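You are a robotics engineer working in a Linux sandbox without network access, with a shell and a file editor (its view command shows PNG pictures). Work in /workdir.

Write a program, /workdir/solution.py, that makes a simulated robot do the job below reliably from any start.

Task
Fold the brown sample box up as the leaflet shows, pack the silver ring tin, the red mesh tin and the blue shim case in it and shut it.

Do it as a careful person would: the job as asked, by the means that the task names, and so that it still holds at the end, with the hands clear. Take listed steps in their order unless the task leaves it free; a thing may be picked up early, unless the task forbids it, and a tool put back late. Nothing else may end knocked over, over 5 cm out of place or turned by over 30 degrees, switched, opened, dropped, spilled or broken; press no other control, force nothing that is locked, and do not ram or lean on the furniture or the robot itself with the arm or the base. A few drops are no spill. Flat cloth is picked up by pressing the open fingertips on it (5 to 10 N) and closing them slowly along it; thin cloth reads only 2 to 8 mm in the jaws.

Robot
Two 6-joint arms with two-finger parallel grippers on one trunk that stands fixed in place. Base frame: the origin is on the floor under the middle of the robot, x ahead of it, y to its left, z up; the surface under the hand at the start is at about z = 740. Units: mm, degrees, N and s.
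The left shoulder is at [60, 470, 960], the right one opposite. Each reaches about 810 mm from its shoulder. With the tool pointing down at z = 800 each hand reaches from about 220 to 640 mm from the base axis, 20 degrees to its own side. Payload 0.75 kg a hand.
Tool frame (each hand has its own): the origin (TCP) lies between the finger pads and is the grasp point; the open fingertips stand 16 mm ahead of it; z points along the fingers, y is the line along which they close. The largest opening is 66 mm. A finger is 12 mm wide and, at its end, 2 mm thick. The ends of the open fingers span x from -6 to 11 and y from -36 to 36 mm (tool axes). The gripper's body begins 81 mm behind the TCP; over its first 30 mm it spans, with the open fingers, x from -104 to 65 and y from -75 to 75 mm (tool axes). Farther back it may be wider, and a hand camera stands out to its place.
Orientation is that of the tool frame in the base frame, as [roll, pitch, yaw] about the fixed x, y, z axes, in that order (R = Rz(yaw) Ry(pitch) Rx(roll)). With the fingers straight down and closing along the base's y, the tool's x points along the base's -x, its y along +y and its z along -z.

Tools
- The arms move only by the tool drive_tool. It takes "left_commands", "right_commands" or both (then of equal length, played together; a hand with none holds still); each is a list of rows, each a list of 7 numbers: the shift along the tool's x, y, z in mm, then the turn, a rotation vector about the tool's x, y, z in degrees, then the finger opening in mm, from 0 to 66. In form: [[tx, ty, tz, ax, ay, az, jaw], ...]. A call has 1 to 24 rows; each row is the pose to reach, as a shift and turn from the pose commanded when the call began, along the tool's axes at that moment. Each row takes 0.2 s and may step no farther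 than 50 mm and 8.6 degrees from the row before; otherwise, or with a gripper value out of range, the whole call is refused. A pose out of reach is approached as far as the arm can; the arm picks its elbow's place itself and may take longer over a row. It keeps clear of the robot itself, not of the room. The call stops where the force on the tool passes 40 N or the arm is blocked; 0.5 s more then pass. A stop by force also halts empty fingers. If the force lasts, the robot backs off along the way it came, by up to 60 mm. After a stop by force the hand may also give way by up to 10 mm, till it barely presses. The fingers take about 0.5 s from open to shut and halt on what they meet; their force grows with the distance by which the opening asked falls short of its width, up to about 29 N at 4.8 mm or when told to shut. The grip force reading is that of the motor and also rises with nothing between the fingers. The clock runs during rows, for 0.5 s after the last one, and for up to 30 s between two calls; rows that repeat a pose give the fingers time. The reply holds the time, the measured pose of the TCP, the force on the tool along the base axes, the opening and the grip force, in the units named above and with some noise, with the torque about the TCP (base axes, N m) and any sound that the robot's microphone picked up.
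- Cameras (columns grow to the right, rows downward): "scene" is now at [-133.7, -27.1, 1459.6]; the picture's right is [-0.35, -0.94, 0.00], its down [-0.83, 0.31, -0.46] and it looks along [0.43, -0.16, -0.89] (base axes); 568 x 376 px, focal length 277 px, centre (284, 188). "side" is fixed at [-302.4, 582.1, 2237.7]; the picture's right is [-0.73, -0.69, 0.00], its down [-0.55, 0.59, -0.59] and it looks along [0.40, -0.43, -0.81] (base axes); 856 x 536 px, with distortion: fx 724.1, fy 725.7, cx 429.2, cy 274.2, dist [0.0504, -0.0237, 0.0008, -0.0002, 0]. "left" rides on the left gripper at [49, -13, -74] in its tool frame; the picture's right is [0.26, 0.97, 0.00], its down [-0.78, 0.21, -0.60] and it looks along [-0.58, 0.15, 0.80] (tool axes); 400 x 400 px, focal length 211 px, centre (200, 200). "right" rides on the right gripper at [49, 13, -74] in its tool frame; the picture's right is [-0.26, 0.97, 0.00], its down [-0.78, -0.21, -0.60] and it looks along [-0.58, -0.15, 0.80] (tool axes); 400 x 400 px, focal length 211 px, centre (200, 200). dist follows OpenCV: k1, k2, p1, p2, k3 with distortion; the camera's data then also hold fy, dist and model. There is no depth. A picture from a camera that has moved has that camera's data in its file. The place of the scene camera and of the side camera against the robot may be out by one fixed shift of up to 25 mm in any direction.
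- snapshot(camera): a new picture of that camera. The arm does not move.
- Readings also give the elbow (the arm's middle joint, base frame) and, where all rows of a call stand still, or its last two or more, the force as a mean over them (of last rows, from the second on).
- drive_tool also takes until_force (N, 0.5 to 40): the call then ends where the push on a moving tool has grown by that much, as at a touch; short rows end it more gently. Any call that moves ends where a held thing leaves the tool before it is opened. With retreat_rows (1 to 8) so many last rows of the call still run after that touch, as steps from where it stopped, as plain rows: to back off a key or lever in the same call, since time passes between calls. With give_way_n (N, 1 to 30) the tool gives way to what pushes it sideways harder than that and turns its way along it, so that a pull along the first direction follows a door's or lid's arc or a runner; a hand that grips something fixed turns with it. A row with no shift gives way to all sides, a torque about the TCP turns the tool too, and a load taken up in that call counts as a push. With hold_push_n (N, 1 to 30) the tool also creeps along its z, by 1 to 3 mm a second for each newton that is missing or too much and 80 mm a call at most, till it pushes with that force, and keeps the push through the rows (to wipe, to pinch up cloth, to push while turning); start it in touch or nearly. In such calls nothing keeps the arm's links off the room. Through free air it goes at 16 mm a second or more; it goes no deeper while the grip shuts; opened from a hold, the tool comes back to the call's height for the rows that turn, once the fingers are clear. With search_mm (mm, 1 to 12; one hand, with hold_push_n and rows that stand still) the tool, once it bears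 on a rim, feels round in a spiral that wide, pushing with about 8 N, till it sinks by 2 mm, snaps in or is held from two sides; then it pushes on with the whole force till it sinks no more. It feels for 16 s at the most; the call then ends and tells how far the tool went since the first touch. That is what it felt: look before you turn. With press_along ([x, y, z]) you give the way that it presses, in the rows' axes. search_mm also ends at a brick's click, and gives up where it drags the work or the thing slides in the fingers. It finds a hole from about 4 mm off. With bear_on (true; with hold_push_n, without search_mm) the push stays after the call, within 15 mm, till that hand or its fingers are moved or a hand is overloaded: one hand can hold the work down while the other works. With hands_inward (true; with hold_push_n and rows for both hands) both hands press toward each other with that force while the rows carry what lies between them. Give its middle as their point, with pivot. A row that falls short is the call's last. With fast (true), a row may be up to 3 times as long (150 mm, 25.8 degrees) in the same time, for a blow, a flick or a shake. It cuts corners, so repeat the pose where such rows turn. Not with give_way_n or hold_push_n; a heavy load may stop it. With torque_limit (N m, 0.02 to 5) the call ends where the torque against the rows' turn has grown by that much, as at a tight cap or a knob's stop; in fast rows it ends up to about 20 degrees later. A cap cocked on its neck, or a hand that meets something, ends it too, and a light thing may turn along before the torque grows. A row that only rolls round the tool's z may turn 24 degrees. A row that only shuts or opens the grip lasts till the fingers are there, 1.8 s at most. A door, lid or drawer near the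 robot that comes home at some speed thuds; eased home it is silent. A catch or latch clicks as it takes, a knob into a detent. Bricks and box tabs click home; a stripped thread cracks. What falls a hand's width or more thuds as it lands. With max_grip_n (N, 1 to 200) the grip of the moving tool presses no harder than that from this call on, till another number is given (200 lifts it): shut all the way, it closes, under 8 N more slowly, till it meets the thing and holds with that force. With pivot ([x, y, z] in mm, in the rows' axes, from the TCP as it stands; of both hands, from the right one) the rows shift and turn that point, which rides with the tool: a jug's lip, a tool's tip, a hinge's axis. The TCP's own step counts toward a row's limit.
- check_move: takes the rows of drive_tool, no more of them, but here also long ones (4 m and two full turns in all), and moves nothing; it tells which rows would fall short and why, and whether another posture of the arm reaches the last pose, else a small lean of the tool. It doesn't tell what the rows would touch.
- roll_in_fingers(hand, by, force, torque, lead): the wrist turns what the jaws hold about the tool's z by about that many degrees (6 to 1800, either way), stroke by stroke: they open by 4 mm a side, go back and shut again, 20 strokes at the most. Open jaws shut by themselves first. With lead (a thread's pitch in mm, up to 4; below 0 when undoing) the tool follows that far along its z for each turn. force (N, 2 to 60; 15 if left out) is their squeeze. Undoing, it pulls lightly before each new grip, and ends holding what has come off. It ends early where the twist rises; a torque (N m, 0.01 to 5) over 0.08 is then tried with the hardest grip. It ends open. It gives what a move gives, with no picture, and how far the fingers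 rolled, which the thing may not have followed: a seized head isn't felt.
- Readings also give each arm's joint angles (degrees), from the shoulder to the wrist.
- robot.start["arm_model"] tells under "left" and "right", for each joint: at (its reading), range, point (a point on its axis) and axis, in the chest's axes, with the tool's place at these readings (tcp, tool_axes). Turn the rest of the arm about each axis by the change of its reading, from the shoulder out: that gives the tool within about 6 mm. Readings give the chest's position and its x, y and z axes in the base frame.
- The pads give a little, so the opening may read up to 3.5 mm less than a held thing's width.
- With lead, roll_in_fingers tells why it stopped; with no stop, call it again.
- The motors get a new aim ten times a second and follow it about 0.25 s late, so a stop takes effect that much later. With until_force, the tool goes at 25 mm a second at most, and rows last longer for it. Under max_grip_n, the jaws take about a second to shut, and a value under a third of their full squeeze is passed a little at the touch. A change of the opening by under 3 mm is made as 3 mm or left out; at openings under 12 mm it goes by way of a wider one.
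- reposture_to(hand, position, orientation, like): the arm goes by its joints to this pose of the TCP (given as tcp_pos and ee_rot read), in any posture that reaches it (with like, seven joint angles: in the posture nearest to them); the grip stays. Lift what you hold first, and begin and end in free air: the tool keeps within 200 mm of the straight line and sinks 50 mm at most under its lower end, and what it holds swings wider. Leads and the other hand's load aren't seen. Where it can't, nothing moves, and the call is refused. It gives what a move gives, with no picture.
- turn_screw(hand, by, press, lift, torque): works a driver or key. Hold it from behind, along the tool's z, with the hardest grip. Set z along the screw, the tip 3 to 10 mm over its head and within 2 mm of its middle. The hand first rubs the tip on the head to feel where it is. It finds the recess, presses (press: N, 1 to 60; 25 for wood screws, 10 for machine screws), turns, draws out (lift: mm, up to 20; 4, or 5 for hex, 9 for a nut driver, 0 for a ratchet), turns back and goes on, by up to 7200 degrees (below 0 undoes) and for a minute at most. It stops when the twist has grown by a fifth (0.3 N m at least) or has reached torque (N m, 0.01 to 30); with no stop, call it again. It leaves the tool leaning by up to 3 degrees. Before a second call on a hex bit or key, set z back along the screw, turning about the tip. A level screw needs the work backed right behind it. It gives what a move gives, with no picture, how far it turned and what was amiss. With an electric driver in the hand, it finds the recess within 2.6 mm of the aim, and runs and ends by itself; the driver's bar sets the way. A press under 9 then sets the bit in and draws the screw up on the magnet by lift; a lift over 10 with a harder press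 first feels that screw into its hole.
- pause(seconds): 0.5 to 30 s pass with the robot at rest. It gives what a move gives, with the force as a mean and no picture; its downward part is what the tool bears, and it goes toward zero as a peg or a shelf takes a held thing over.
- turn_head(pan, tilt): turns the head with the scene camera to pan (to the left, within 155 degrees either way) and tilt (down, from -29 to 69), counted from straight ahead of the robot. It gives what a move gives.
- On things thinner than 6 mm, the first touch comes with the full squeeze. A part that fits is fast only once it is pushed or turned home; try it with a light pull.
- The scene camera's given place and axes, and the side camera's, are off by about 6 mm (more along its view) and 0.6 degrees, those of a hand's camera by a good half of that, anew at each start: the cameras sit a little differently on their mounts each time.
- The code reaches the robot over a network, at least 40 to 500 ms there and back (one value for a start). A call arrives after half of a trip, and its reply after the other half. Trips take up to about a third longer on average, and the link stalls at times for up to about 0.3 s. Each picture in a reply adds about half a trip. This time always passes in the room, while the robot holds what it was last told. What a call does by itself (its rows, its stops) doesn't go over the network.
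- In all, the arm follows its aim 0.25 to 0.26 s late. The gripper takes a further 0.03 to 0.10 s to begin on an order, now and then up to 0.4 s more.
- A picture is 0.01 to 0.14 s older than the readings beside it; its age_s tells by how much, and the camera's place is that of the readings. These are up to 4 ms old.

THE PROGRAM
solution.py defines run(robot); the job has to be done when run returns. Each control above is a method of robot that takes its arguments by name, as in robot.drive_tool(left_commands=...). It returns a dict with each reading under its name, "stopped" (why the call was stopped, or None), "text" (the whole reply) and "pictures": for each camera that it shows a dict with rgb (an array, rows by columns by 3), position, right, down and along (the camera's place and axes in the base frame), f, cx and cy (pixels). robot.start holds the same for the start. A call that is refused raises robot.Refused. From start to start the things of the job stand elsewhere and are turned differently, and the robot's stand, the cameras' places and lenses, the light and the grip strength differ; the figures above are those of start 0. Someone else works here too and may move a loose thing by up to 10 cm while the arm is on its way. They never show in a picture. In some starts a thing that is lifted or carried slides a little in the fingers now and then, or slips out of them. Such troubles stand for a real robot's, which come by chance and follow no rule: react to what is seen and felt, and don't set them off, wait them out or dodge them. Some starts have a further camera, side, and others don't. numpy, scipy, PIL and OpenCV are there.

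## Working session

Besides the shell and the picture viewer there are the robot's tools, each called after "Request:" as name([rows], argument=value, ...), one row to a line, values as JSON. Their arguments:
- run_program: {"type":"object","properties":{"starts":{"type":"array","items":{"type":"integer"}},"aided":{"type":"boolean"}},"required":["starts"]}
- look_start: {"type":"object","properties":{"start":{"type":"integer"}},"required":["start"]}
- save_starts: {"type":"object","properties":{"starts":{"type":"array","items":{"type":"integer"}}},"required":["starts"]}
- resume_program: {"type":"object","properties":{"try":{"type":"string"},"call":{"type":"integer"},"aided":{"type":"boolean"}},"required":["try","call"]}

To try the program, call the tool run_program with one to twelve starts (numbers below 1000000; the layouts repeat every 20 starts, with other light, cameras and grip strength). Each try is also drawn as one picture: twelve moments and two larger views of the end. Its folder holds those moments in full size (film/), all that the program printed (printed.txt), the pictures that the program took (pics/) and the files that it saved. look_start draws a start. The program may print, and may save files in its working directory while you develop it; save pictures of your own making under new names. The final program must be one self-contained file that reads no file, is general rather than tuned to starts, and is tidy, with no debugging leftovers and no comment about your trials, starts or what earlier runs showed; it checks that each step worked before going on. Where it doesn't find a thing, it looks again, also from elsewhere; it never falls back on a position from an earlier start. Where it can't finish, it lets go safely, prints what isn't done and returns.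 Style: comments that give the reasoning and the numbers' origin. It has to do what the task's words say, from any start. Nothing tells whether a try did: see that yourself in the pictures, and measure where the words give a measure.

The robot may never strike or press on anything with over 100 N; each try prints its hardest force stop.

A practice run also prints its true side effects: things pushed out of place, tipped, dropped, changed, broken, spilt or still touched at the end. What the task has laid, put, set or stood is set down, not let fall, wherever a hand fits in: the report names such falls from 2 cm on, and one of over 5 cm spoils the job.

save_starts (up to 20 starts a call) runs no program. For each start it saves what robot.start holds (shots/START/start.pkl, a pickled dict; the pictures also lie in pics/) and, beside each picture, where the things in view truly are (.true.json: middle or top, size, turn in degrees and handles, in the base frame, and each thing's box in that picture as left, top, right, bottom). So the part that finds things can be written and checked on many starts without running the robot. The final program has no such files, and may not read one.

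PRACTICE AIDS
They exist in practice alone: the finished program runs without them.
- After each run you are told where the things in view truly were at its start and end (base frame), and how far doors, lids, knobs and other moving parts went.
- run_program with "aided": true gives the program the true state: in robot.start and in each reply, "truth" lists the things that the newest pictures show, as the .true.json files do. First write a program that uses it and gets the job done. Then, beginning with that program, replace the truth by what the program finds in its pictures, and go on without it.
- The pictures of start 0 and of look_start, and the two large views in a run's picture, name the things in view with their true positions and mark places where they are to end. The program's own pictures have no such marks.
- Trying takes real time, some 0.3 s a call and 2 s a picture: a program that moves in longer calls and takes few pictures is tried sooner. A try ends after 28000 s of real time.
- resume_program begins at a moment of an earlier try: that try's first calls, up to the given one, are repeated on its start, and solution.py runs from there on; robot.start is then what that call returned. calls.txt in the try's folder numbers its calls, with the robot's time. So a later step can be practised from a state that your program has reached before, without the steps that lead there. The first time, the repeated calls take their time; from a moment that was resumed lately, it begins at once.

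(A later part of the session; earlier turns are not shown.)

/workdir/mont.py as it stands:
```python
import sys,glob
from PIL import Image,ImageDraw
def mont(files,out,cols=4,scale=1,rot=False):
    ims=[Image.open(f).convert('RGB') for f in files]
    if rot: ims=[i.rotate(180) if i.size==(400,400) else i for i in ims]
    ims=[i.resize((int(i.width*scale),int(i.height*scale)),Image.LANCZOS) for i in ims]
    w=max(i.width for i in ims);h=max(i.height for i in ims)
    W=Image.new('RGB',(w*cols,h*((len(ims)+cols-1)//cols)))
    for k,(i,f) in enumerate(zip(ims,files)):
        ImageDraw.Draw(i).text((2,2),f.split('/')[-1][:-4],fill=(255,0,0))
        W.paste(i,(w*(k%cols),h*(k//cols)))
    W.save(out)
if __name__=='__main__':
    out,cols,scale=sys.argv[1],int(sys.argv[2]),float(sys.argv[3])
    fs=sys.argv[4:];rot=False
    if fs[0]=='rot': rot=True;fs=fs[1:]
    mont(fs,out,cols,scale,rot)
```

View /workdir/pics/m1.png

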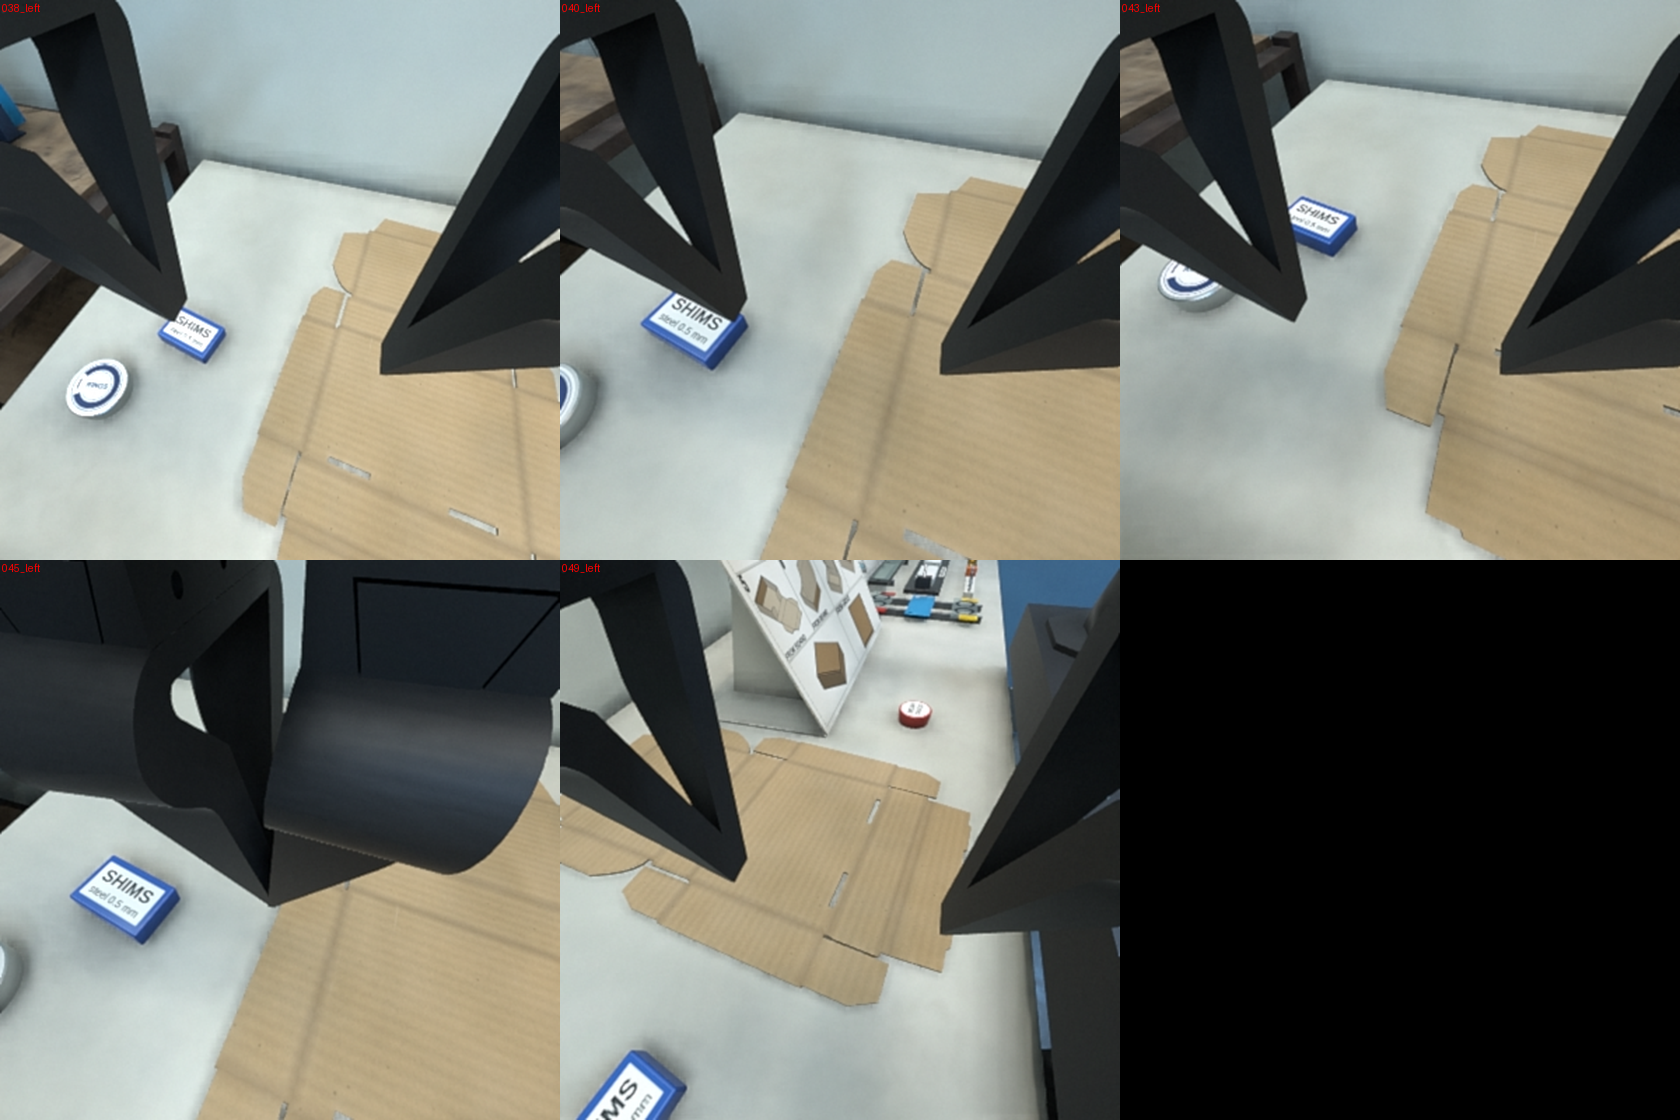

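View /workdir/pics/m2.png

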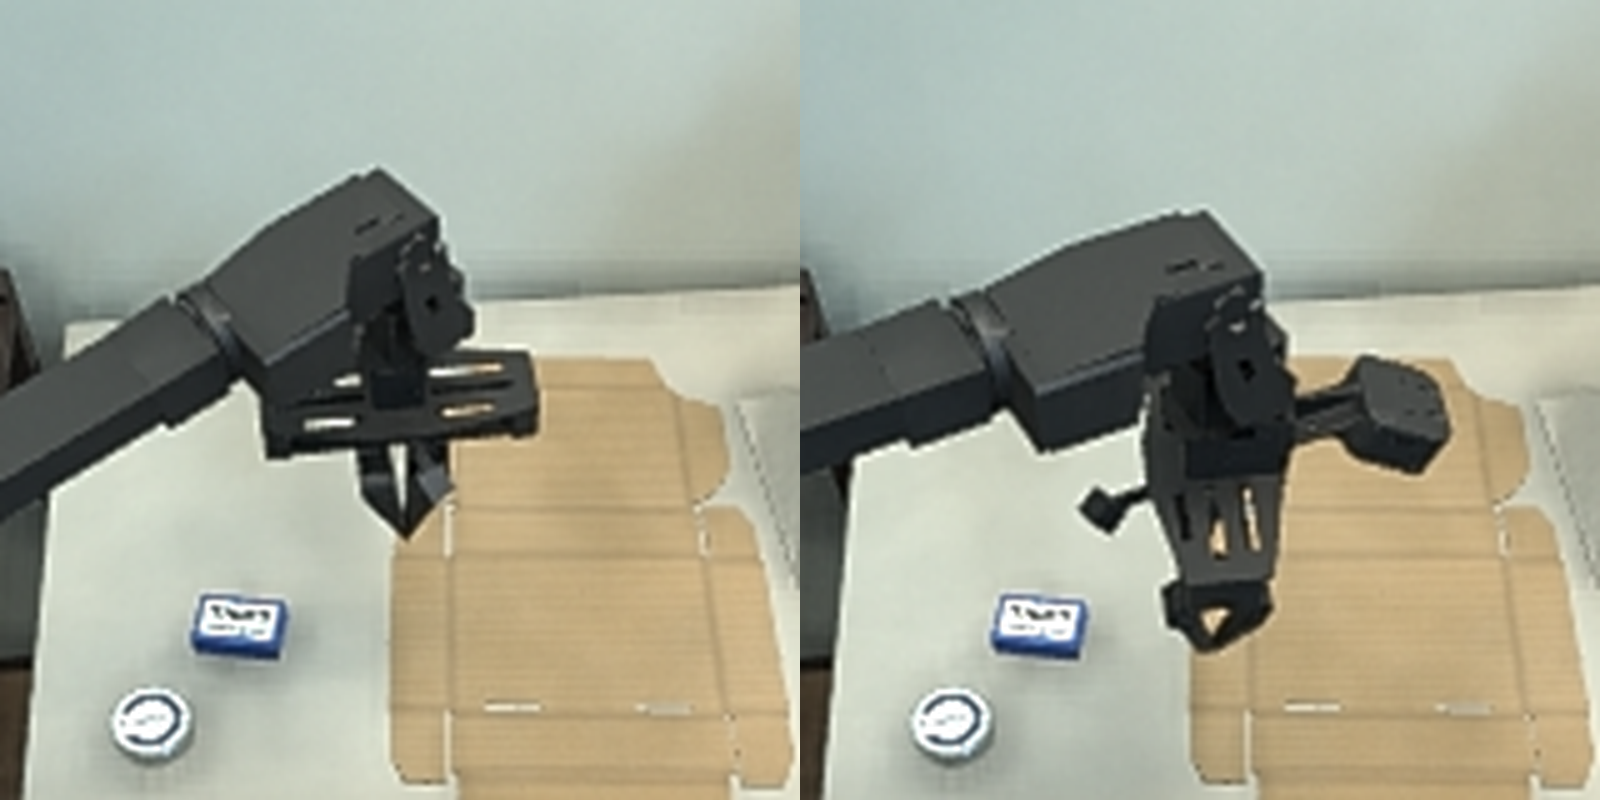

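```bash
mkdir -p /workdir/dev; cd /workdir; python3 -c "import mujoco" ; python3 -c "import numba"; python3 -c "import matplotlib"; python3 -c "import cv2,scipy,numpy;print(cv2.__version__,scipy.__version__,numpy.__version__)"; which gcc cc
cat > dev/xlib.py <<'E'
import numpy as np, pickle, os, json
from scipy.spatial.transform import Rotation as Rot
np.set_printoptions(precision=1,suppress=True,linewidth=200)
def rpy(a): return Rot.from_euler('xyz',a,degrees=True).as_matrix()
def rot(ax,deg):
    v={'x':[1,0,0],'y':[0,1,0],'z':[0,0,1]}[ax] if isinstance(ax,str) else ax
    v=np.array(v,float)
    return Rot.from_rotvec(v/np.linalg.norm(v)*np.radians(deg)).as_matrix()
D=rpy([180,0,180])
def V(*a): return np.array(a,float)
class Rig:
    def __init__(s,robot,state=None):
        s.r=robot;s.last=robot.start;s.n=0;s.log=[]
        s.cmd={h:[V(*robot.start[h+'_tcp_pos']),rpy(robot.start[h+'_ee_rot']),66.] for h in('left','right')}
        if state: s.cmd,s.n=pickle.load(open(state,'rb'))
    def call(s,name,**kw):
        r=getattr(s.r,name)(**kw);s.n+=1
        if 'left_tcp_pos' in r: s.last=r
        return r
    def save(s):
        pickle.dump((s.cmd,s.n),open(f'state{s.n}.pkl','wb'));print('saved',s.n)
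    def pos(s,h): return V(*s.last[h+'_tcp_pos'])
    def ori(s,h): return rpy(s.last[h+'_ee_rot'])
    def force(s,h): return V(*s.last[h+'_wrist_force'])
    def expand(s,h,wps,step,ang):
        p0,R0,j0=s.cmd[h];out=[]
        for w in wps:
            p=p0 if w[0] is None else V(*w[0]);R=R0 if len(w)<2 or w[1] is None else w[1];j=j0 if len(w)<3 or w[2] is None else w[2]
            rv=Rot.from_matrix(R0.T@R).as_rotvec()
            n=int(max(np.linalg.norm(p-p0)/step,np.degrees(np.linalg.norm(rv))/ang))+1
            for k in range(1,n+1): out.append((p0+(p-p0)*k/n,R0@Rot.from_rotvec(rv*k/n).as_matrix(),j))
            p0,R0,j0=p,R,j
        return out
    def move(s,left=None,right=None,step=30,ang=8,**kw):
        P={h:s.expand(h,w,step,ang) for h,w in(('left',left),('right',right)) if w}
        n=max(map(len,P.values()))
        for h in P: P[h]+= [P[h][-1]]*(n-len(P[h]))
        for i in range(0,n,24):
            a={}
            for h in P:
                p0,R0,_=s.cmd[h]
                a[h+'_commands']=[[float(x) for x in [*(R0.T@(p-p0)),*Rot.from_matrix(R0.T@R).as_rotvec(degrees=True),j]] for p,R,j in P[h][i:i+24]]
            r=s.call('drive_tool',**a,**kw)
            for h in P: s.cmd[h]=list(P[h][i:i+24][-1])
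            extra=[l for l in r['text'].split('\n') if not l.startswith(('time_s','left_','right_','chest','head pan','left joints','right joints','truth'))]
            if extra: print('  !!',s.n,r['stopped'],extra)
            if r['stopped']:
                for h in P: s.cmd[h]=[s.pos(h),s.ori(h),s.cmd[h][2]]
                break
        return r
    def go(s,h,p=None,R=None,j=None,**kw): return s.move(**{h:[(p,R,j)]},**kw)
    def snap(s,c,tag=''):
        r=s.call('snapshot',camera=c)
        rec={k:v for k,v in r.items() if k not in('text',)};rec['cmd']={h:list(v) for h,v in s.cmd.items()};rec['tag']=tag;rec['cam']=c
        pickle.dump(rec,open(f'snap{s.n:03d}.pkl','wb'))
        s.tr=r.get('truth')
        return r
    def show(s,h,tag=''):
        print(f'[{s.n}] {tag} {h} cmd',s.cmd[h][0],'pos',s.pos(h),'err',s.pos(h)-s.cmd[h][0],'F',s.force(h),'jaw',s.last[h+'_opening'],s.last[h+'_grip_force'])
    def truth(s):
        return {t['name'].replace('brown sample box ',''):t for t in s.last.get('truth',[])}
    def angles(s,tag=''):
        T=s.truth();b=T.get('brown sample box')
        print(f'[{s.n}] {tag}',b and (b['centre'],b['yaw'],b['tilt']),{''.join(w[0] for w in n.split()) if n!='lid' else 'lid':t['now'] for n,t in T.items() if 'now' in t and abs(t['now'])>0.5})
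E
cat > solution.py <<'E'
import sys; sys.path.insert(0,'/workdir/dev')
from xlib import *
def run(robot):
    g=Rig(robot)
    print(robot.check_move(left_commands=[[0,0,10,0,0,0,66],[-600,0,10,0,0,0,66]])['text'])
    g.move(right=[([330,-480,1050],D)],left=[([350,0,950],D)])
    # blank from many poses
    for R in [rot('y',25)@D]:
        for p in [(250,-140,850),(250,-60,850),(250,-220,850),(350,-220,850),(350,-60,850),(450,-60,850),(450,-200,850),(500,-130,850),(450,-130,950)]:
            g.go('left',p,R);g.snap('left')
    for R in [rot('z',-90)@rot('y',25)@D]:
        for p in [(560,-80,860),(450,-80,860),(350,-80,860),(280,-80,860),(280,-180,860),(400,-180,860),(540,-160,860)]:
            g.go('left',p,R);g.snap('left')
    g.go('left',(350,50,1000),D)
    for j in (66,50,35,20,10,0):
        g.move(left=[(None,None,j)]*4,right=[(None,None,j)]*4);g.snap('left','jaw');g.snap('right','jaw')
    # the right hand's fingers as the left camera sees them
    g.move(right=[([380,-190,1000],D,66)],left=[([380,-20,1040],rot('z',-90)@rot('y',-50)@D,66)])
    for yaw in (0,45,90,135,180):
        g.go('right',None,rot('z',yaw)@D);g.snap('left','finger')
    g.go('right',None,rot('z',90)@D,0);g.go('right');g.snap('left','finger')
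E
```

```text
4.12.0 1.16.1 2.3.5Traceback (most recent call last):
  File "<string>", line 1, in <module>
    import numba
ModuleNotFoundError: No module named 'numba'
Traceback (most recent call last):
  File "<string>", line 1, in <module>
    import matplotlib
ModuleNotFoundError: No module named 'matplotlib'
which: no gcc in (/usr/local/sbin:/usr/local/bin:/usr/sbin:/usr/bin:/sbin:/bin)
which: no cc in (/usr/local/sbin:/usr/local/bin:/usr/sbin:/usr/bin:/sbin:/bin)
```

Request:
run_program(starts=[14], aided=true)

```text
start 14: the program ran to its end; ended at 77 s after 67 calls; force stops 0; side effects: none; picture: runs/005_start14/film.png
truly, at the start (base frame, mm): brown sample box middle [385.0, -159.0, 741.0], turned -95.0 degrees; silver ring tin middle [326.0, 136.0, 749.0], turned -80.0 degrees; brown sample box inside top [387.0, -159.0, 743.0], turned -95.0 degrees; red mesh tin middle [303.0, -395.0, 749.0], turned -93.0 degrees; blue shim case middle [403.0, 78.0, 749.0], turned -102.0 degrees; brown sample box left front ear middle [303.0, -38.0, 741.0], turned to -0.0 degrees (shut 90.0, open 0.0); brown sample box left side middle [395.0, -46.0, 741.0], turned to 0.0 degrees (shut 90.0, open 0.0); brown sample box right back ear middle [465.0, -279.0, 741.0], turned to 0.0 degrees (shut 90.0, open 0.0); sample box leaflet middle [510.0, -526.0, 873.0], turned -88.0 degrees; brown sample box right side middle [375.0, -271.0, 741.0], turned to 0.0 degrees (shut 90.0, open 0.0); brown sample box right lid wing middle [554.0, -277.0, 741.0], turned to 0.0 degrees (shut 90.0, open 0.0); brown sample box left back ear middle [485.0, -54.0, 741.0], turned to 0.0 degrees (shut 90.0, open 0.0); brown sample box front wall middle [295.0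, -151.0, 741.0], turned to -0.0 degrees (shut 90.0, open 0.0); brown sample box wall top middle [270.0, -148.0, 741.0], turned to -0.0 degrees (shut 90.0, open 0.0); brown sample box back wall middle [475.0, -167.0, 741.0], turned to -0.0 degrees (shut 90.0, open 0.0); brown sample box inner wall middle [246.0, -146.0, 741.0], turned to 0.0 degrees (shut 90.0, open 0.0)
truly, at the end (base frame, mm): brown sample box middle [385.0, -159.0, 741.0], turned -95.0 degrees; silver ring tin middle [326.0, 136.0, 749.0], turned -80.0 degrees; brown sample box inside top [387.0, -159.0, 743.0], turned -95.0 degrees; red mesh tin middle [303.0, -395.0, 749.0], turned -93.0 degrees; blue shim case middle [403.0, 78.0, 749.0], turned -102.0 degrees; brown sample box right side middle [375.0, -271.0, 741.0], turned to 0.0 degrees (shut 90.0, open 0.0); brown sample box front wall middle [295.0, -151.0, 741.0], turned to -0.0 degrees (shut 90.0, open 0.0); brown sample box back wall middle [475.0, -167.0, 741.0], turned to -0.0 degrees (shut 90.0, open 0.0); brown sample box wall top middle [270.0, -148.0, 741.0], turned to -0.0 degrees (shut 90.0, open 0.0); brown sample box right front ear middle [282.0, -263.0, 741.0], turned to -0.0 degrees (shut 90.0, open 0.0); brown sample box right back ear middle [465.0, -279.0, 741.0], turned to 0.0 degrees (shut 90.0, open 0.0); brown sample box inner wall middle [246.0, -146.0, 741.0], turned to 0.0 degrees (shut 90.0, open 0.0); brown sample box left side middle [395.0, -46.0, 741.0], turned to 0.0 degrees (shut 90.0, open 0.0); brown sample box left front ear middle [303.0, -38.0, 741.0], turned to -0.0 degrees (shut 90.0, open 0.0); brown sample box left back ear middle [485.0, -54.0, 741.0], turned to 0.0 degrees (shut 90.0, open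 0.0); brown sample box lid middle [561.0, -175.0, 741.0], turned to -0.0 degrees (shut 90.0, open 0.0)
truly, parts that move: brown sample box left front ear turns from 90 (shut) to 0 (open) degrees: -0 at the start, -0 to -0 on the way, -0 at the end; brown sample box left side turns from 90 (shut) to 0 (open) degrees: 0 at the start, 0 to 0 on the way, 0 at the end; brown sample box right back ear turns from 90 (shut) to 0 (open) degrees: 0 at the start, 0 to 0 on the way, 0 at the end; brown sample box right side turns from 90 (shut) to 0 (open) degrees: 0 at the start, 0 to 0 on the way, 0 at the end; brown sample box right lid wing turns from 90 (shut) to 0 (open) degrees: 0 at the start, 0 to 0 on the way, 0 at the end; brown sample box left back ear turns from 90 (shut) to 0 (open) degrees: 0 at the start, 0 to 0 on the way, 0 at the end; brown sample box front wall turns from 90 (shut) to 0 (open) degrees: -0 at the start, -0 to -0 on the way, -0 at the end; brown sample box wall top turns from 90 (shut) to 0 (open) degrees: -0 at the start, -0 to -0 on the way, -0 at the end
left hand would fall short: row 2 (row 2: the arm is stretched; short by 550.0 mm and 0.0 degrees; no clear posture reaches the last pose from here)
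  !! 2 None ['left hand out of reach, approached as far as the arm can: row 3 (row 3: the arm is stretched; short by 29.0 mm and 4.0 degrees)']
  !! 6 None ['left hand out of reach, approached as far as the arm can: row 4 (row 4: the arm is stretched; short by 27.0 mm and 0.0 degrees)']
  !! 8 None ['left hand out of reach, approached as far as the arm can: row 1 (row 1: the arm is stretched; short by 24.0 mm and 0.0 degrees)']
  !! 14 None ['left hand out of reach, approached as far as the arm can: row 3 (row 3: the arm is stretched; short by 3.0 mm and 0.0 degrees)']
  !! 20 None ['left hand out of reach, approached as far as the arm can: row 5 (row 5: joint 5 at its end (1 is at the shoulder); short by 4.0 mm and 2.0 degrees)']
  !! 22 None ['left hand out of reach, approached as far as the arm can: row 1 (row 1: joint 5 at its end (1 is at the shoulder); short by 10.0 mm and 0.0 degrees)']
  !! 24 None ['left hand out of reach, approached as far as the arm can: row 1 (row 1: joint 5 at its end (1 is at the shoulder); short by 9.0 mm and 0.0 degrees)']
  !! 26 None ['left hand out of reach, approached as far as the arm can: row 1 (row 1: joint 5 at its end (1 is at the shoulder); short by 12.0 mm and 0.0 degrees)']
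  !! 28 None ['left hand out of reach, approached as far as the arm can: row 1 (row 1: joint 5 at its end (1 is at the shoulder); short by 25.0 mm and 0.0 degrees)']
```

```bash
cd /workdir; r=$(ls -d runs/* | tail -1); python3 mont.py pics/m1.png 3 1.5 rot $(ls $r/pics/*left.png | tail -6)
```

```text
(no output)
```

View /workdir/pics/m1.png

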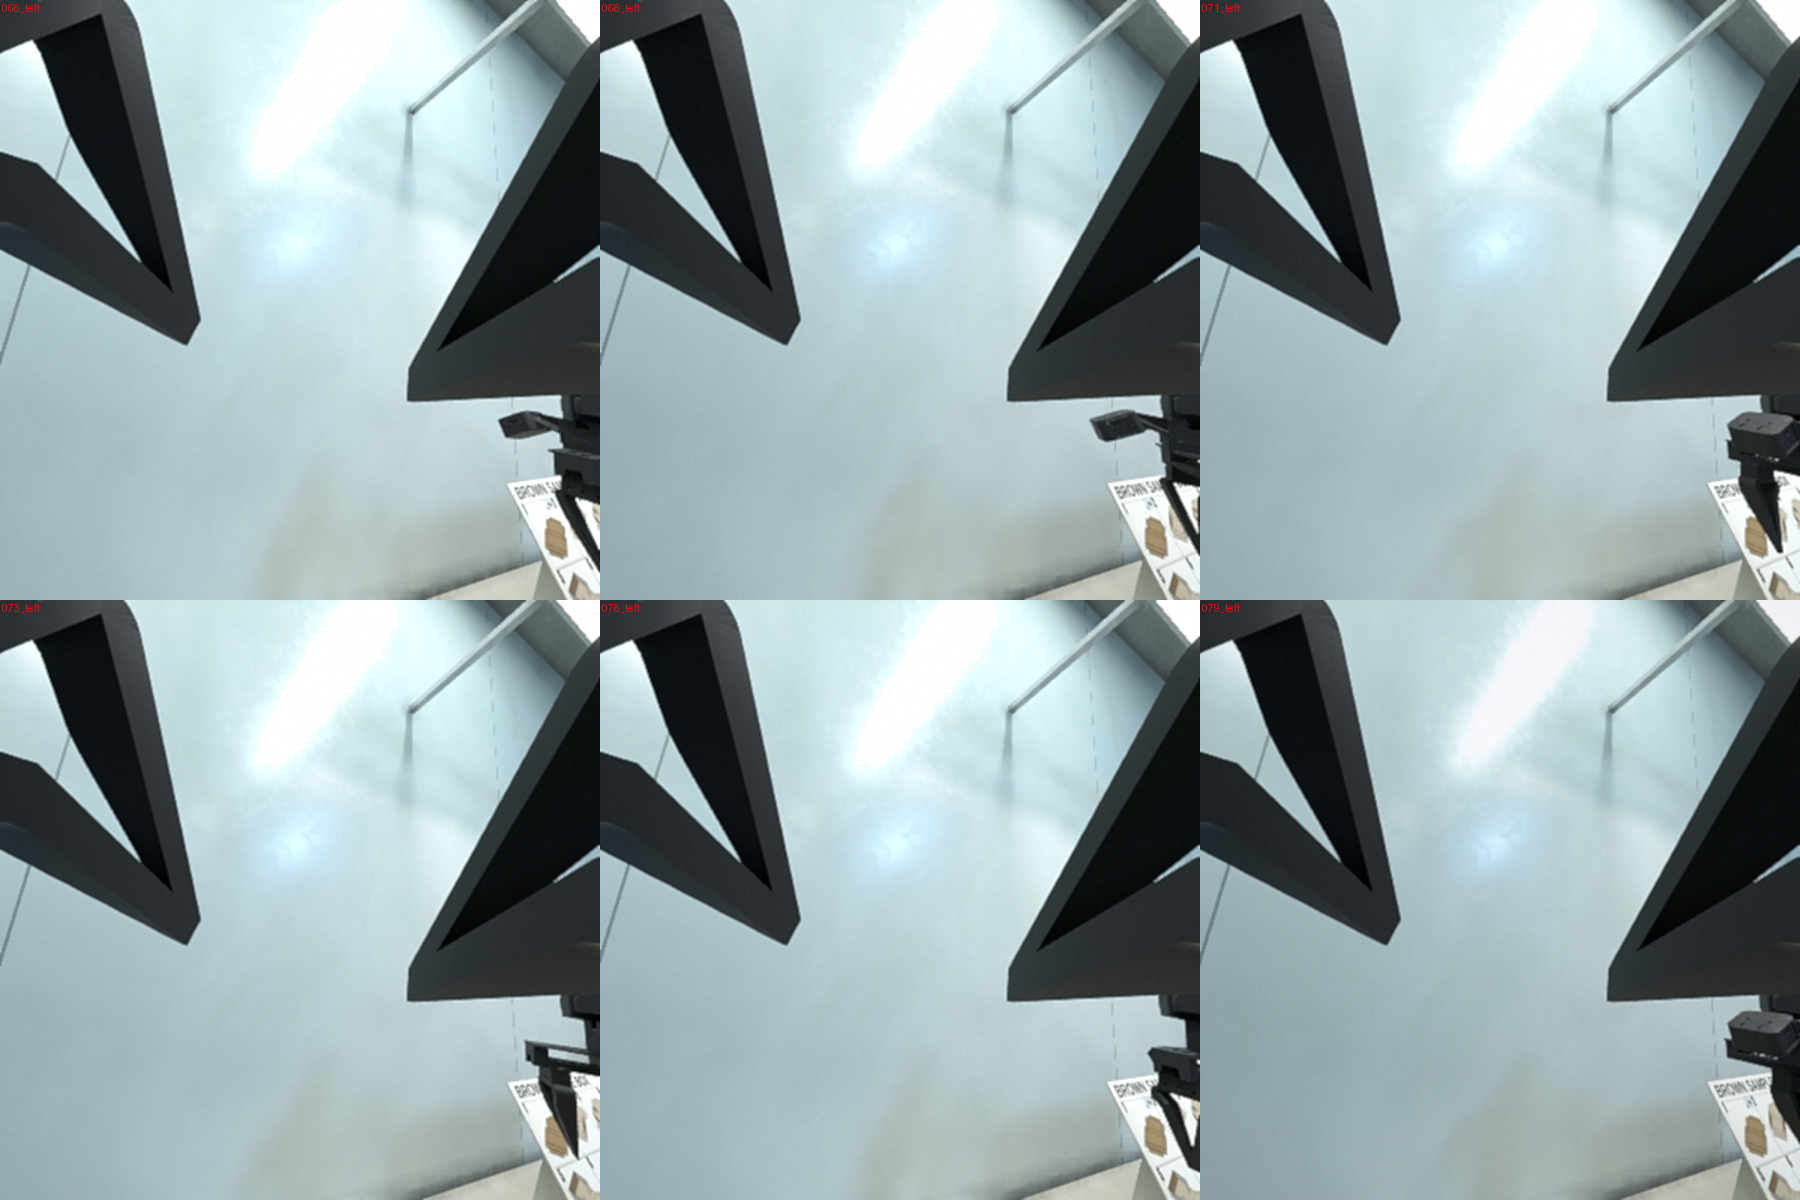

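```bash
cd /workdir; python3 -c "import mujoco;print(mujoco.__version__)"; python3 - <<'E'
import pickle,numpy as np
for s in (0,1,7,14):
    st=pickle.load(open(f'shots/{s}/start.pkl','rb'))
    print(st['chest position'],st['chest axes'],st['arm_model']['left']['point'][1],st['arm_model']['right']['point'][1],st['left_tcp_pos'],st['right_tcp_pos'],st['left_ee_rot'],[ (c,p['f'],p['cx'],p['cy'],p.get('dist')) for c,p in st['pictures'].items()][:3])
for s in range(20):
    st=pickle.load(open(f'shots/{s}/start.pkl','rb'))
    print(s,st['left_tcp_pos'],st['right_tcp_pos'],st['pictures']['scene']['position'],st['pictures']['side']['position'],st['pictures']['left']['f'],st['pictures']['scene']['f'])
E
```

```text
3.10.0
[-0.1, 0.0, 960.0] [[1.0, 0.0, 0.0], [0.0, 1.0, 0.0], [0.0, 0.0, 1.0]] [60.0, 470.0, 0.0] [60.0, -470.0, 0.0] [349.8, 38.3, 965.5] [377.8, -292.7, 1033.7] [178.8, -0.9, 179.7] [('scene', 276.8, 284.0, 188.0, None), ('right', 211.0, 200.0, 200.0, None), ('left', 211.0, 200.0, 200.0, None)]
[-0.1, 0.0, 959.8] [[1.0, 0.0, 0.0], [0.0, 1.0, 0.0], [0.0, 0.0, 1.0]] [60.0, 470.0, 0.0] [60.0, -470.0, 0.0] [335.8, 111.8, 1047.5] [354.7, -220.4, 1054.0] [178.9, -0.8, 179.8] [('scene', 217.6, 284.0, 188.0, None), ('right', 211.0, 200.0, 200.0, None), ('left', 211.0, 200.0, 200.0, None)]
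[-0.1, 0.2, 959.9] [[1.0, 0.0, 0.0], [0.0, 1.0, 0.0], [0.0, 0.0, 1.0]] [60.0, 470.0, 0.0] [60.0, -470.0, 0.0] [352.0, 2.7, 963.6] [365.7, -353.2, 1028.2] [178.8, -0.8, 179.7] [('scene', 242.7, 284.0, 188.0, None), ('right', 211.0, 200.0, 200.0, None), ('left', 211.0, 200.0, 200.0, None)]
[-0.1, 0.0, 960.0] [[1.0, 0.0, 0.0], [0.0, 1.0, 0.0], [0.0, 0.0, 1.0]] [60.0, 470.0, 0.0] [60.0, -470.0, 0.0] [352.0, 22.7, 980.8] [462.0, -333.1, 997.5] [178.9, -0.8, 179.8] [('scene', 252.9, 284.0, 188.0, None), ('right', 211.0, 200.0, 200.0, None), ('left', 211.0, 200.0, 200.0, None)]
0 [349.8, 38.3, 965.5] [377.8, -292.7, 1033.7] [-133.7  -27.1 1459.6] [-302.4  582.1 2237.7] 211.0 276.8
1 [335.8, 111.8, 1047.5] [354.7, -220.4, 1054.0] [-135.5  -35.1 1460.8] [ 426.5 -827.4 1580.1] 211.0 217.6
2 [288.2, 26.2, 1051.9] [380.5, -368.5, 1031.6] [-132.8  -39.6 1464.6] [ 154.9 -926.6 1501.1] 211.0 245.0
3 [288.4, 2.3, 941.7] [367.3, -359.4, 1058.8] [-112.3  -19.1 1478.1] [  178.4 -1037.2  1356.5] 211.0 239.1
4 [352.2, 7.4, 1007.0] [342.7, -340.8, 1070.9] [-142.6  -34.6 1455.5] [  -5.1 -969.1 1344.7] 211.0 288.5
5 [288.8, 16.4, 1057.2] [323.9, -330.5, 1033.1] [-128.5   -7.3 1460. ] [ 533.9  490.5 1369.5] 211.0 247.6
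6 [285.2, 46.0, 1060.3] [415.6, -346.2, 987.6] [-137.1  -14.4 1454.3] [ 5.0000e-01 -1.2877e+03  1.5595e+03] 211.0 214.9
7 [352.0, 2.7, 963.6] [365.7, -353.2, 1028.2] [-1.282e+02  3.000e-01  1.460e+03] [  -38.6 -1121.7  1748.9] 211.0 242.7
8 [350.6, 34.6, 969.8] [393.4, -261.9, 992.3] [-113.2  -34.3 1482.4] [ -62.2 -857.4 1512.5] 211.0 242.9
9 [286.8, 36.8, 1063.0] [344.4, -287.7, 1051.2] [-140.8  -38.5 1458.2] [ 604.7  505.8 1857.4] 211.0 245.9
10 [288.3, 16.2, 1060.8] [355.3, -403.5, 1007.8] [-137.7  -37.8 1460.1] [  68.5 -905.8 1516.7] 211.0 268.0
11 [289.0, -0.1, 1036.4] [337.9, -297.7, 1055.5] [-123.8   -3.5 1463.9] [ 139.4 -957.3 1525.6] 211.0 217.0
12 [351.2, 39.9, 1024.8] [331.0, -303.1, 1040.8] [-116.3  -35.  1479.1] [-261.8  488.4 1749.6] 211.0 257.8
13 [346.1, 71.1, 1035.0] [403.5, -270.6, 1010.3] [-124.3  -19.3 1465.5] [-243.4 -705.8 1940.1] 211.0 295.1
14 [352.0, 22.7, 980.8] [462.0, -333.1, 997.5] [-122.9   -7.3 1464.9] [-108.3  199.3 1543.7] 211.0 252.9
15 [352.6, 9.4, 983.0] [381.8, -321.6, 1025.2] [-123.3  -49.8 1479.1] [ -43.7 -899.  1506.8] 211.0 289.5
16 [288.5, 12.0, 1039.7] [406.4, -327.2, 1036.2] [-124.6  -34.2 1469.7] [ -64.3 -914.1 1392. ] 211.0 286.8
17 [345.9, 67.8, 982.7] [377.5, -390.3, 1052.2] [-106.1   -2.  1484.1] [   77.5 -1300.6  1518.6] 211.0 260.7
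18 [352.5, 13.8, 999.3] [338.9, -244.5, 1025.4] [-125.2   -3.  1462.6] [ 425.9 -969.4 1379.2] 211.0 278.9
19 [288.3, 15.2, 1038.2] [414.1, -332.3, 1041.7] [-119.7  -47.4 1481.8] [ 472.   504.1 1839.5] 211.0 240.2
```

```bash
cd /workdir; cat >> dev/xlib.py <<'E'
SH={'left':V(60,470,960),'right':V(60,-470,960)}
def ik(h,p,R):
    """joint angles (unmirrored): yaw, shoulder, elbow, roll, pitch, roll ; wrist distance"""
    w=np.asarray(p)-199.8*R[:,2]-SH[h]
    az=np.arctan2(w[1],w[0]);r=np.hypot(w[0],w[1]);d=np.hypot(r,w[2]);A,B=305.9,300.
    dd=min(d,A+B-1e-6)
    el=np.arctan2(w[2],r);a=np.arccos((A*A+dd*dd-B*B)/(2*A*dd));b=np.arccos((B*B+dd*dd-A*A)/(2*B*dd))
    j2=90-np.degrees(el+a)-11.31;slope=np.degrees(b-el);j3=slope+90-j2
    F=rot('z',np.degrees(az))@rot('y',slope)
    z=F.T@R[:,2];j5=np.degrees(np.arccos(np.clip(z[0],-1,1)));j4=np.degrees(np.arctan2(z[1],-z[2]))
    G=F@rot('x',j4)@rot('y',j5);x=G.T@R[:,0]
    j6=np.degrees(np.arctan2(x[1],-x[2]))
    return V(np.degrees(az),j2,j3,j4,j5,j6),d
def ray(c,px):
    px=np.asarray(px,float);x=(px[...,0]-c['cx'])/c['f'];y=(px[...,1]-c['cy'])/c.get('fy',c['f'])
    if c.get('dist') is not None:
        import cv2
        q=cv2.undistortPoints(np.stack([x,y],-1).reshape(-1,1,2),np.eye(3),np.array(c['dist'])).reshape(px.shape);x,y=q[...,0],q[...,1]
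    return x[...,None]*V(*c['right'])+y[...,None]*V(*c['down'])+V(*c['along'])
def onz(c,px,z):
    d=ray(c,px);o=V(*c['position']);return o+d*((z-o[2])/d[...,2])[...,None]
def tri(obs):
    A=np.zeros((3,3));b=np.zeros(3)
    for c,px in obs:
        d=ray(c,px);d/=np.linalg.norm(d);M=np.eye(3)-np.outer(d,d);A+=M;b+=M@V(*c['position'])
    return np.linalg.solve(A,b)
E
python3 - <<'E'
import sys;sys.path.insert(0,'dev')
from xlib import *
st=pickle.load(open('shots/0/start.pkl','rb'));P=st['pictures']
print(tri([(P['scene'],(548,273)),(P['side'],(705,323))]),tri([(P['scene'],(433,130)),(P['side'],(627,221))]))
for z in (760,800,833): print(onz(P['scene'],[(433,130),(150,220),(548,273)],z),onz(P['side'],[(627,221),(380,482),(705,323)],z))
print(onz(P['scene'],[(127,97),(148,215),(280,68)],740))
import glob
for f in sorted(glob.glob('runs/005*/snap*.pkl'))[:22:3]:
    r=pickle.load(open(f,'rb'))
    for h in ('left','right'): print(h,ik(h,V(*r[h+'_tcp_pos']),rpy(r[h+'_ee_rot'])),r[h+'_joint angles'])
print(r.keys())
E
```

```text
[-178.9 -230.2 1211.6] [  73.7 -402.4 1073.6]
[[ 240.3 -675.   760. ]
 [ 243.9  217.3  760. ]
 [-237.  -680.8  760. ]] [[ 174.1 -689.5  760. ]
 [ 144.9  257.1  760. ]
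 [-141.9 -549.6  760. ]]
[[ 218.9 -638.   800. ]
 [ 222.3  203.3  800. ]
 [-231.1 -643.4  800. ]] [[ 161.2 -655.1  800. ]
 [ 132.8  265.8  800. ]
 [-146.3 -519.   800. ]]
[[ 201.3 -607.4  833. ]
 [ 204.5  191.8  833. ]
 [-226.3 -612.6  833. ]] [[ 150.6 -626.7  833. ]
 [ 122.8  273.1  833. ]
 [-149.9 -493.7  833. ]]
[[ 754.2  237.   740. ]
 [ 271.7  227.5  740. ]
 [ 706.7 -322.7  740. ]]Traceback (most recent call last):
  File "<stdin>", line 10, in <module>
KeyError: 'left_tcp_pos'
```

```bash
cd /workdir; python3 - <<'E'
import sys;sys.path.insert(0,'dev')
from xlib import *
import glob
r=pickle.load(open(sorted(glob.glob('runs/005*/snap*.pkl'))[0],'rb'))
print(r.keys(),r['pictures'].keys(),r['pictures']['left'].keys())
E
python3 mont.py pics/m1.png 2 1 shots/{18,5,1,19}/pics/000_side.png
```

```text
dict_keys(['stopped', 'taken', 'truth', 'pictures', 'cmd', 'tag', 'cam']) dict_keys(['left']) dict_keys(['position', 'right', 'down', 'along', 'f', 'cx', 'cy', 'age_s', 'rgb'])
```

View /workdir/pics/m1.png

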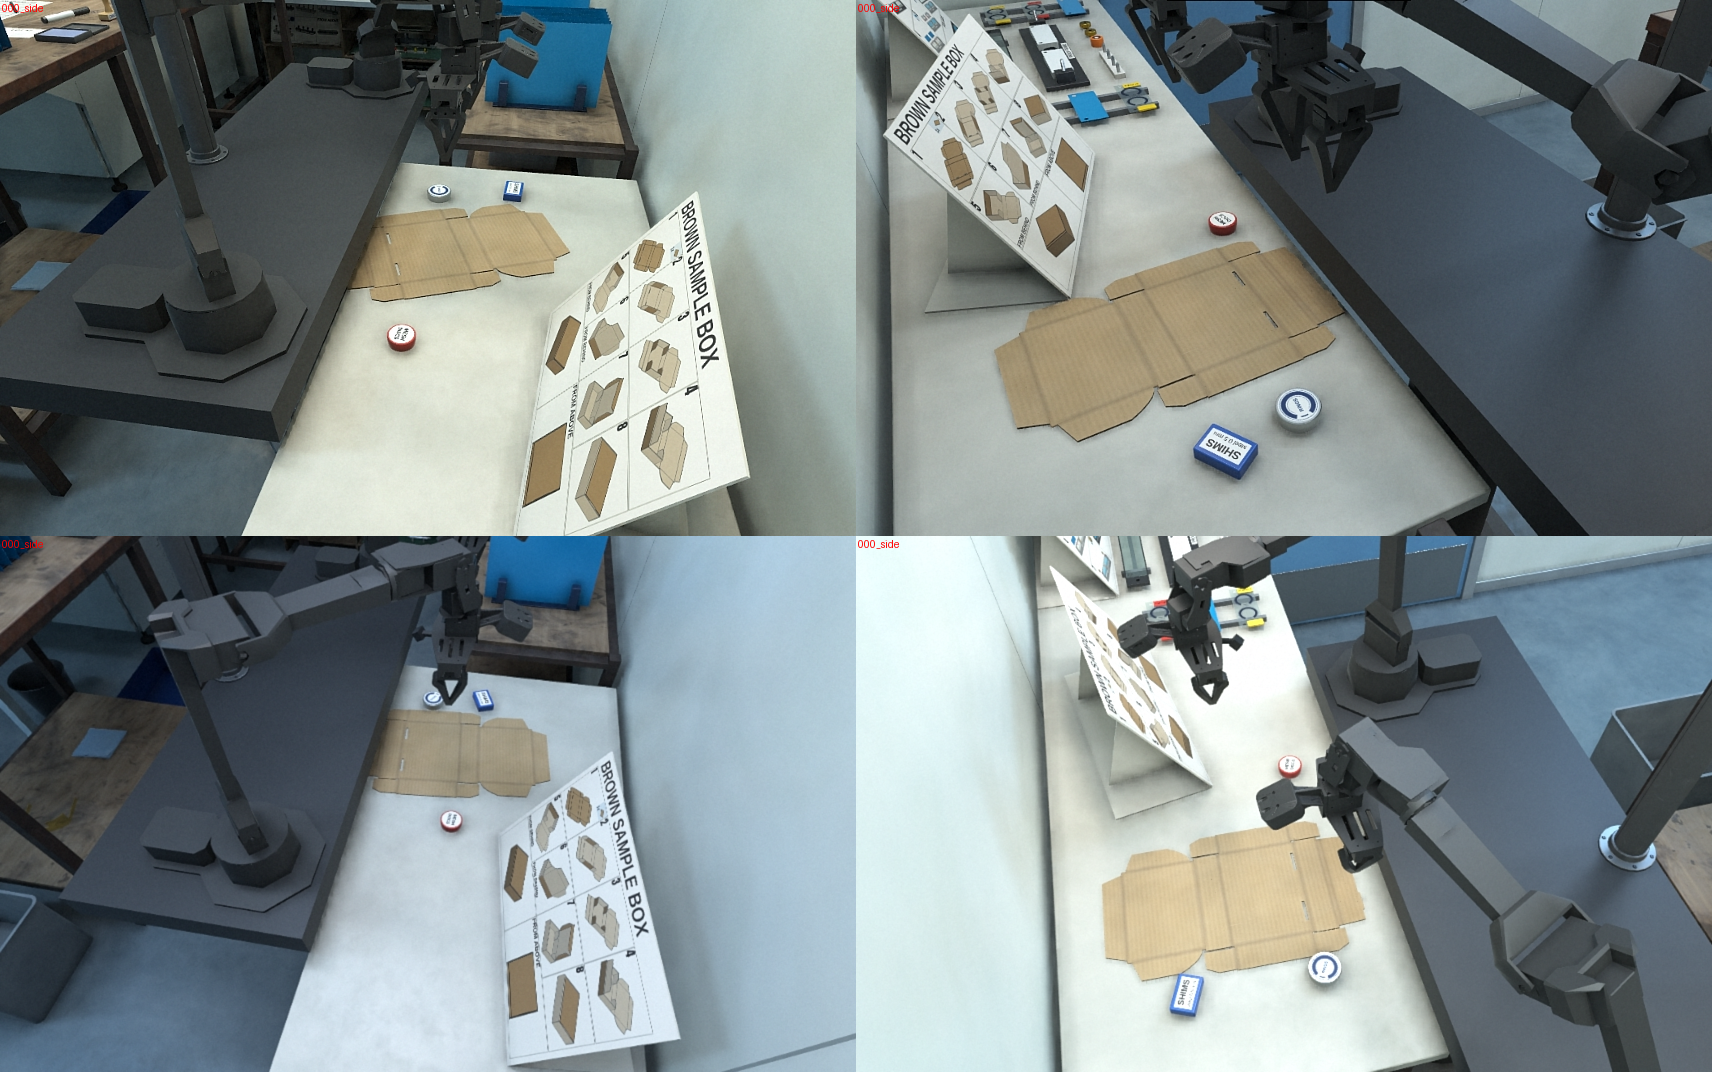

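```bash
cd /workdir; python3 - <<'E'
import sys;sys.path.insert(0,'dev')
from xlib import *
import cv2
L=lambda s:pickle.load(open(f'shots/{s}/start.pkl','rb'))['pictures']
print(tri([(L(18)['side'],(272,410)),(L(1)['side'],(307,394)),(L(5)['side'],(1207-856,101)),(L(19)['side'],(1310-856,650-536))]))
print(tri([(L(18)['side'],(279,441)),(L(1)['side'],(308,412))]))
# top-down mosaics at table height
W=[]
for s,c in [(5,'side'),(19,'side'),(18,'side'),(9,'side'),(14,'side'),(0,'side'),(6,'scene'),(8,'scene')]:
    p=L(s)[c]
    X,Y=np.meshgrid(np.arange(900,0,-2.),np.arange(400,-500,-2.),indexing='ij')
    P=np.stack([X,Y,0*X+740],-1)-p['position'];z=P@p['along']
    x=P@p['right']/z;y=P@p['down']/z
    if 'dist' in p:
        k=p['dist'];r2=x*x+y*y;g=1+k[0]*r2+k[1]*r2*r2;x=x*g;y=y*g
    im=cv2.remap(p['rgb'],(x*p['f']+p['cx']).astype('f4'),(y*p.get('fy',p['f'])+p['cy']).astype('f4'),1)
    for t in range(0,450,50): im[t,::4]=(255,0,0);im[::4,t]=(255,0,0)
    W.append(im)
cv2.imwrite('pics/m1.png',np.vstack([np.hstack(W[:4]),np.hstack(W[4:])])[...,::-1])
E
```

```text
[ 172.9 -593.   854.2]
[ 142.3 -557.   698.7]
```

View /workdir/pics/m1.png

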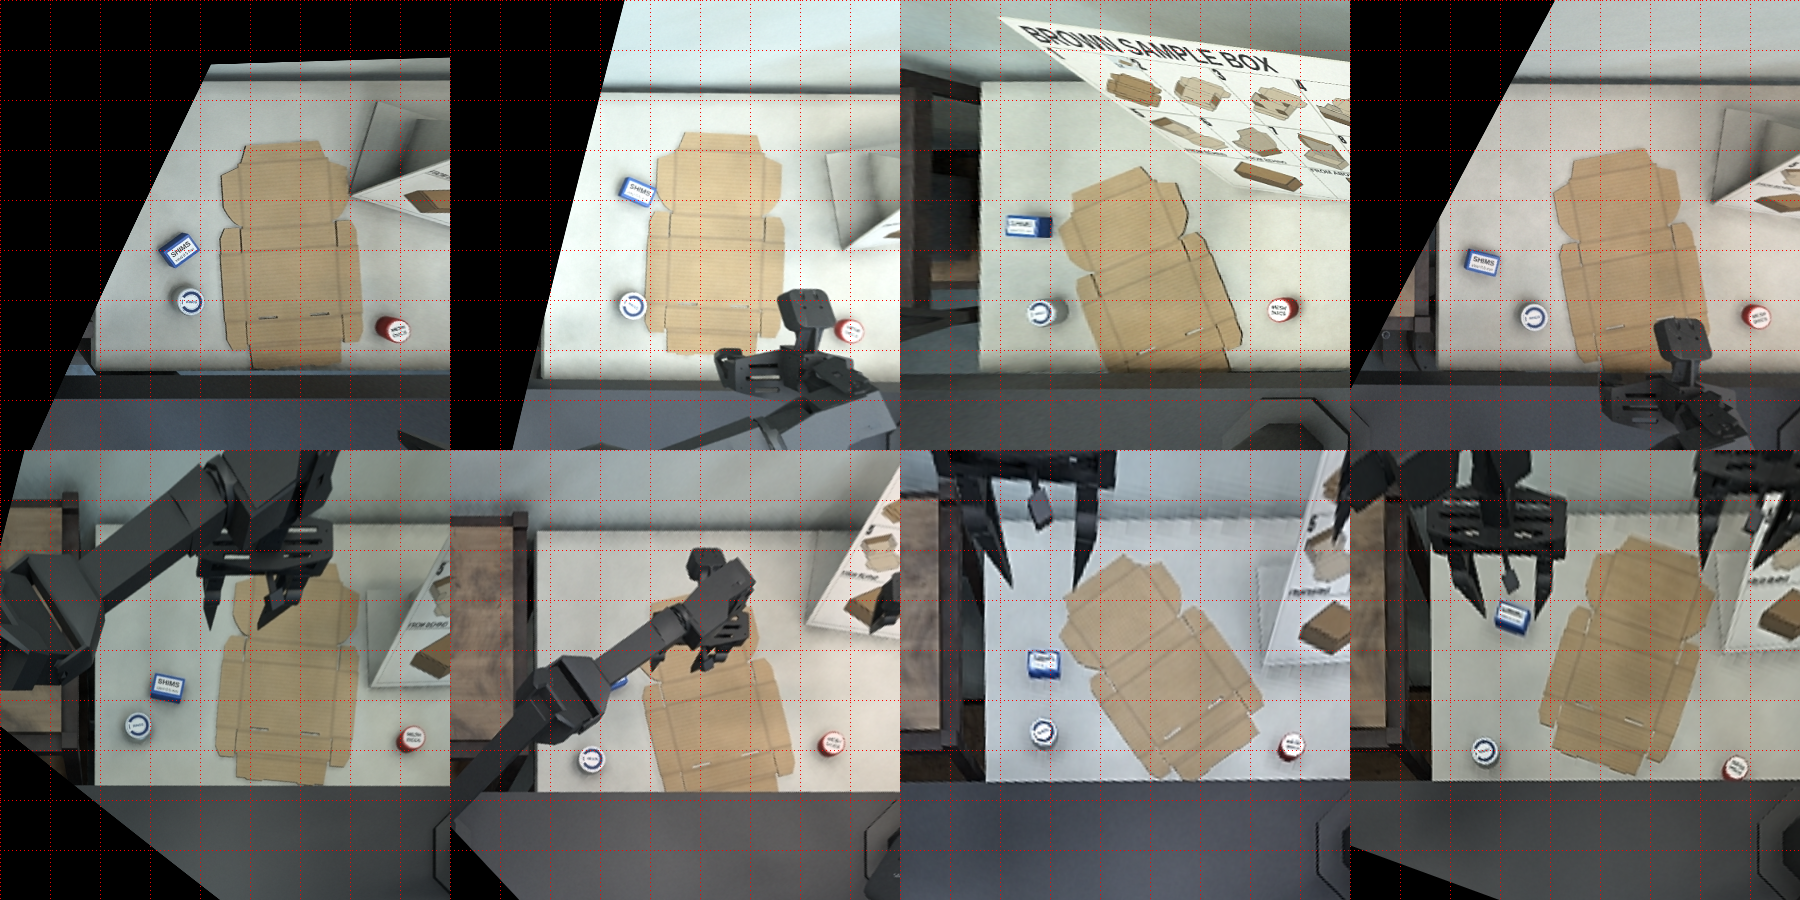

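```bash
cd /workdir; cat >> dev/xlib.py <<'E'
def proj(c,P):
    P=np.asarray(P,float)-V(*c['position']);z=P@V(*c['along']);x=P@V(*c['right'])/z;y=P@V(*c['down'])/z
    if c.get('dist') is not None:
        k=c['dist'];r2=x*x+y*y;g=1+k[0]*r2+k[1]*r2*r2;x=x*g;y=y*g
    return np.stack([x*c['f']+c['cx'],y*c.get('fy',c['f'])+c['cy']],-1)
E
python3 - <<'E'
import sys;sys.path.insert(0,'dev')
from xlib import *
import cv2,glob
fs=sorted(glob.glob('runs/005*/snap*.pkl'))[:16]
W=[]
B=rot('z',-5);o=V(385,-159,743)
U,Vv=np.meshgrid(np.arange(300,-200,-1.),np.arange(160,-160,-1.),indexing='ij')
for f in fs[:12]:
    p=pickle.load(open(f,'rb'))['pictures']['left']
    q=proj(p,np.stack([U,Vv,0*U],-1)@B.T+o).astype('f4')
    im=cv2.remap(p['rgb'],q[...,0],q[...,1],1)
    for u in (69,-69,112.3,240,-112): im[int(300-u),::4]=(255,0,0)
    for v in (91.5,-91.5): im[::4,int(160-v)]=(255,0,0)
    W.append(im)
cv2.imwrite('pics/m1.png',np.vstack([np.hstack(W[:6]),np.hstack(W[6:12])])[...,::-1])
E
```

```text
(no output)
```

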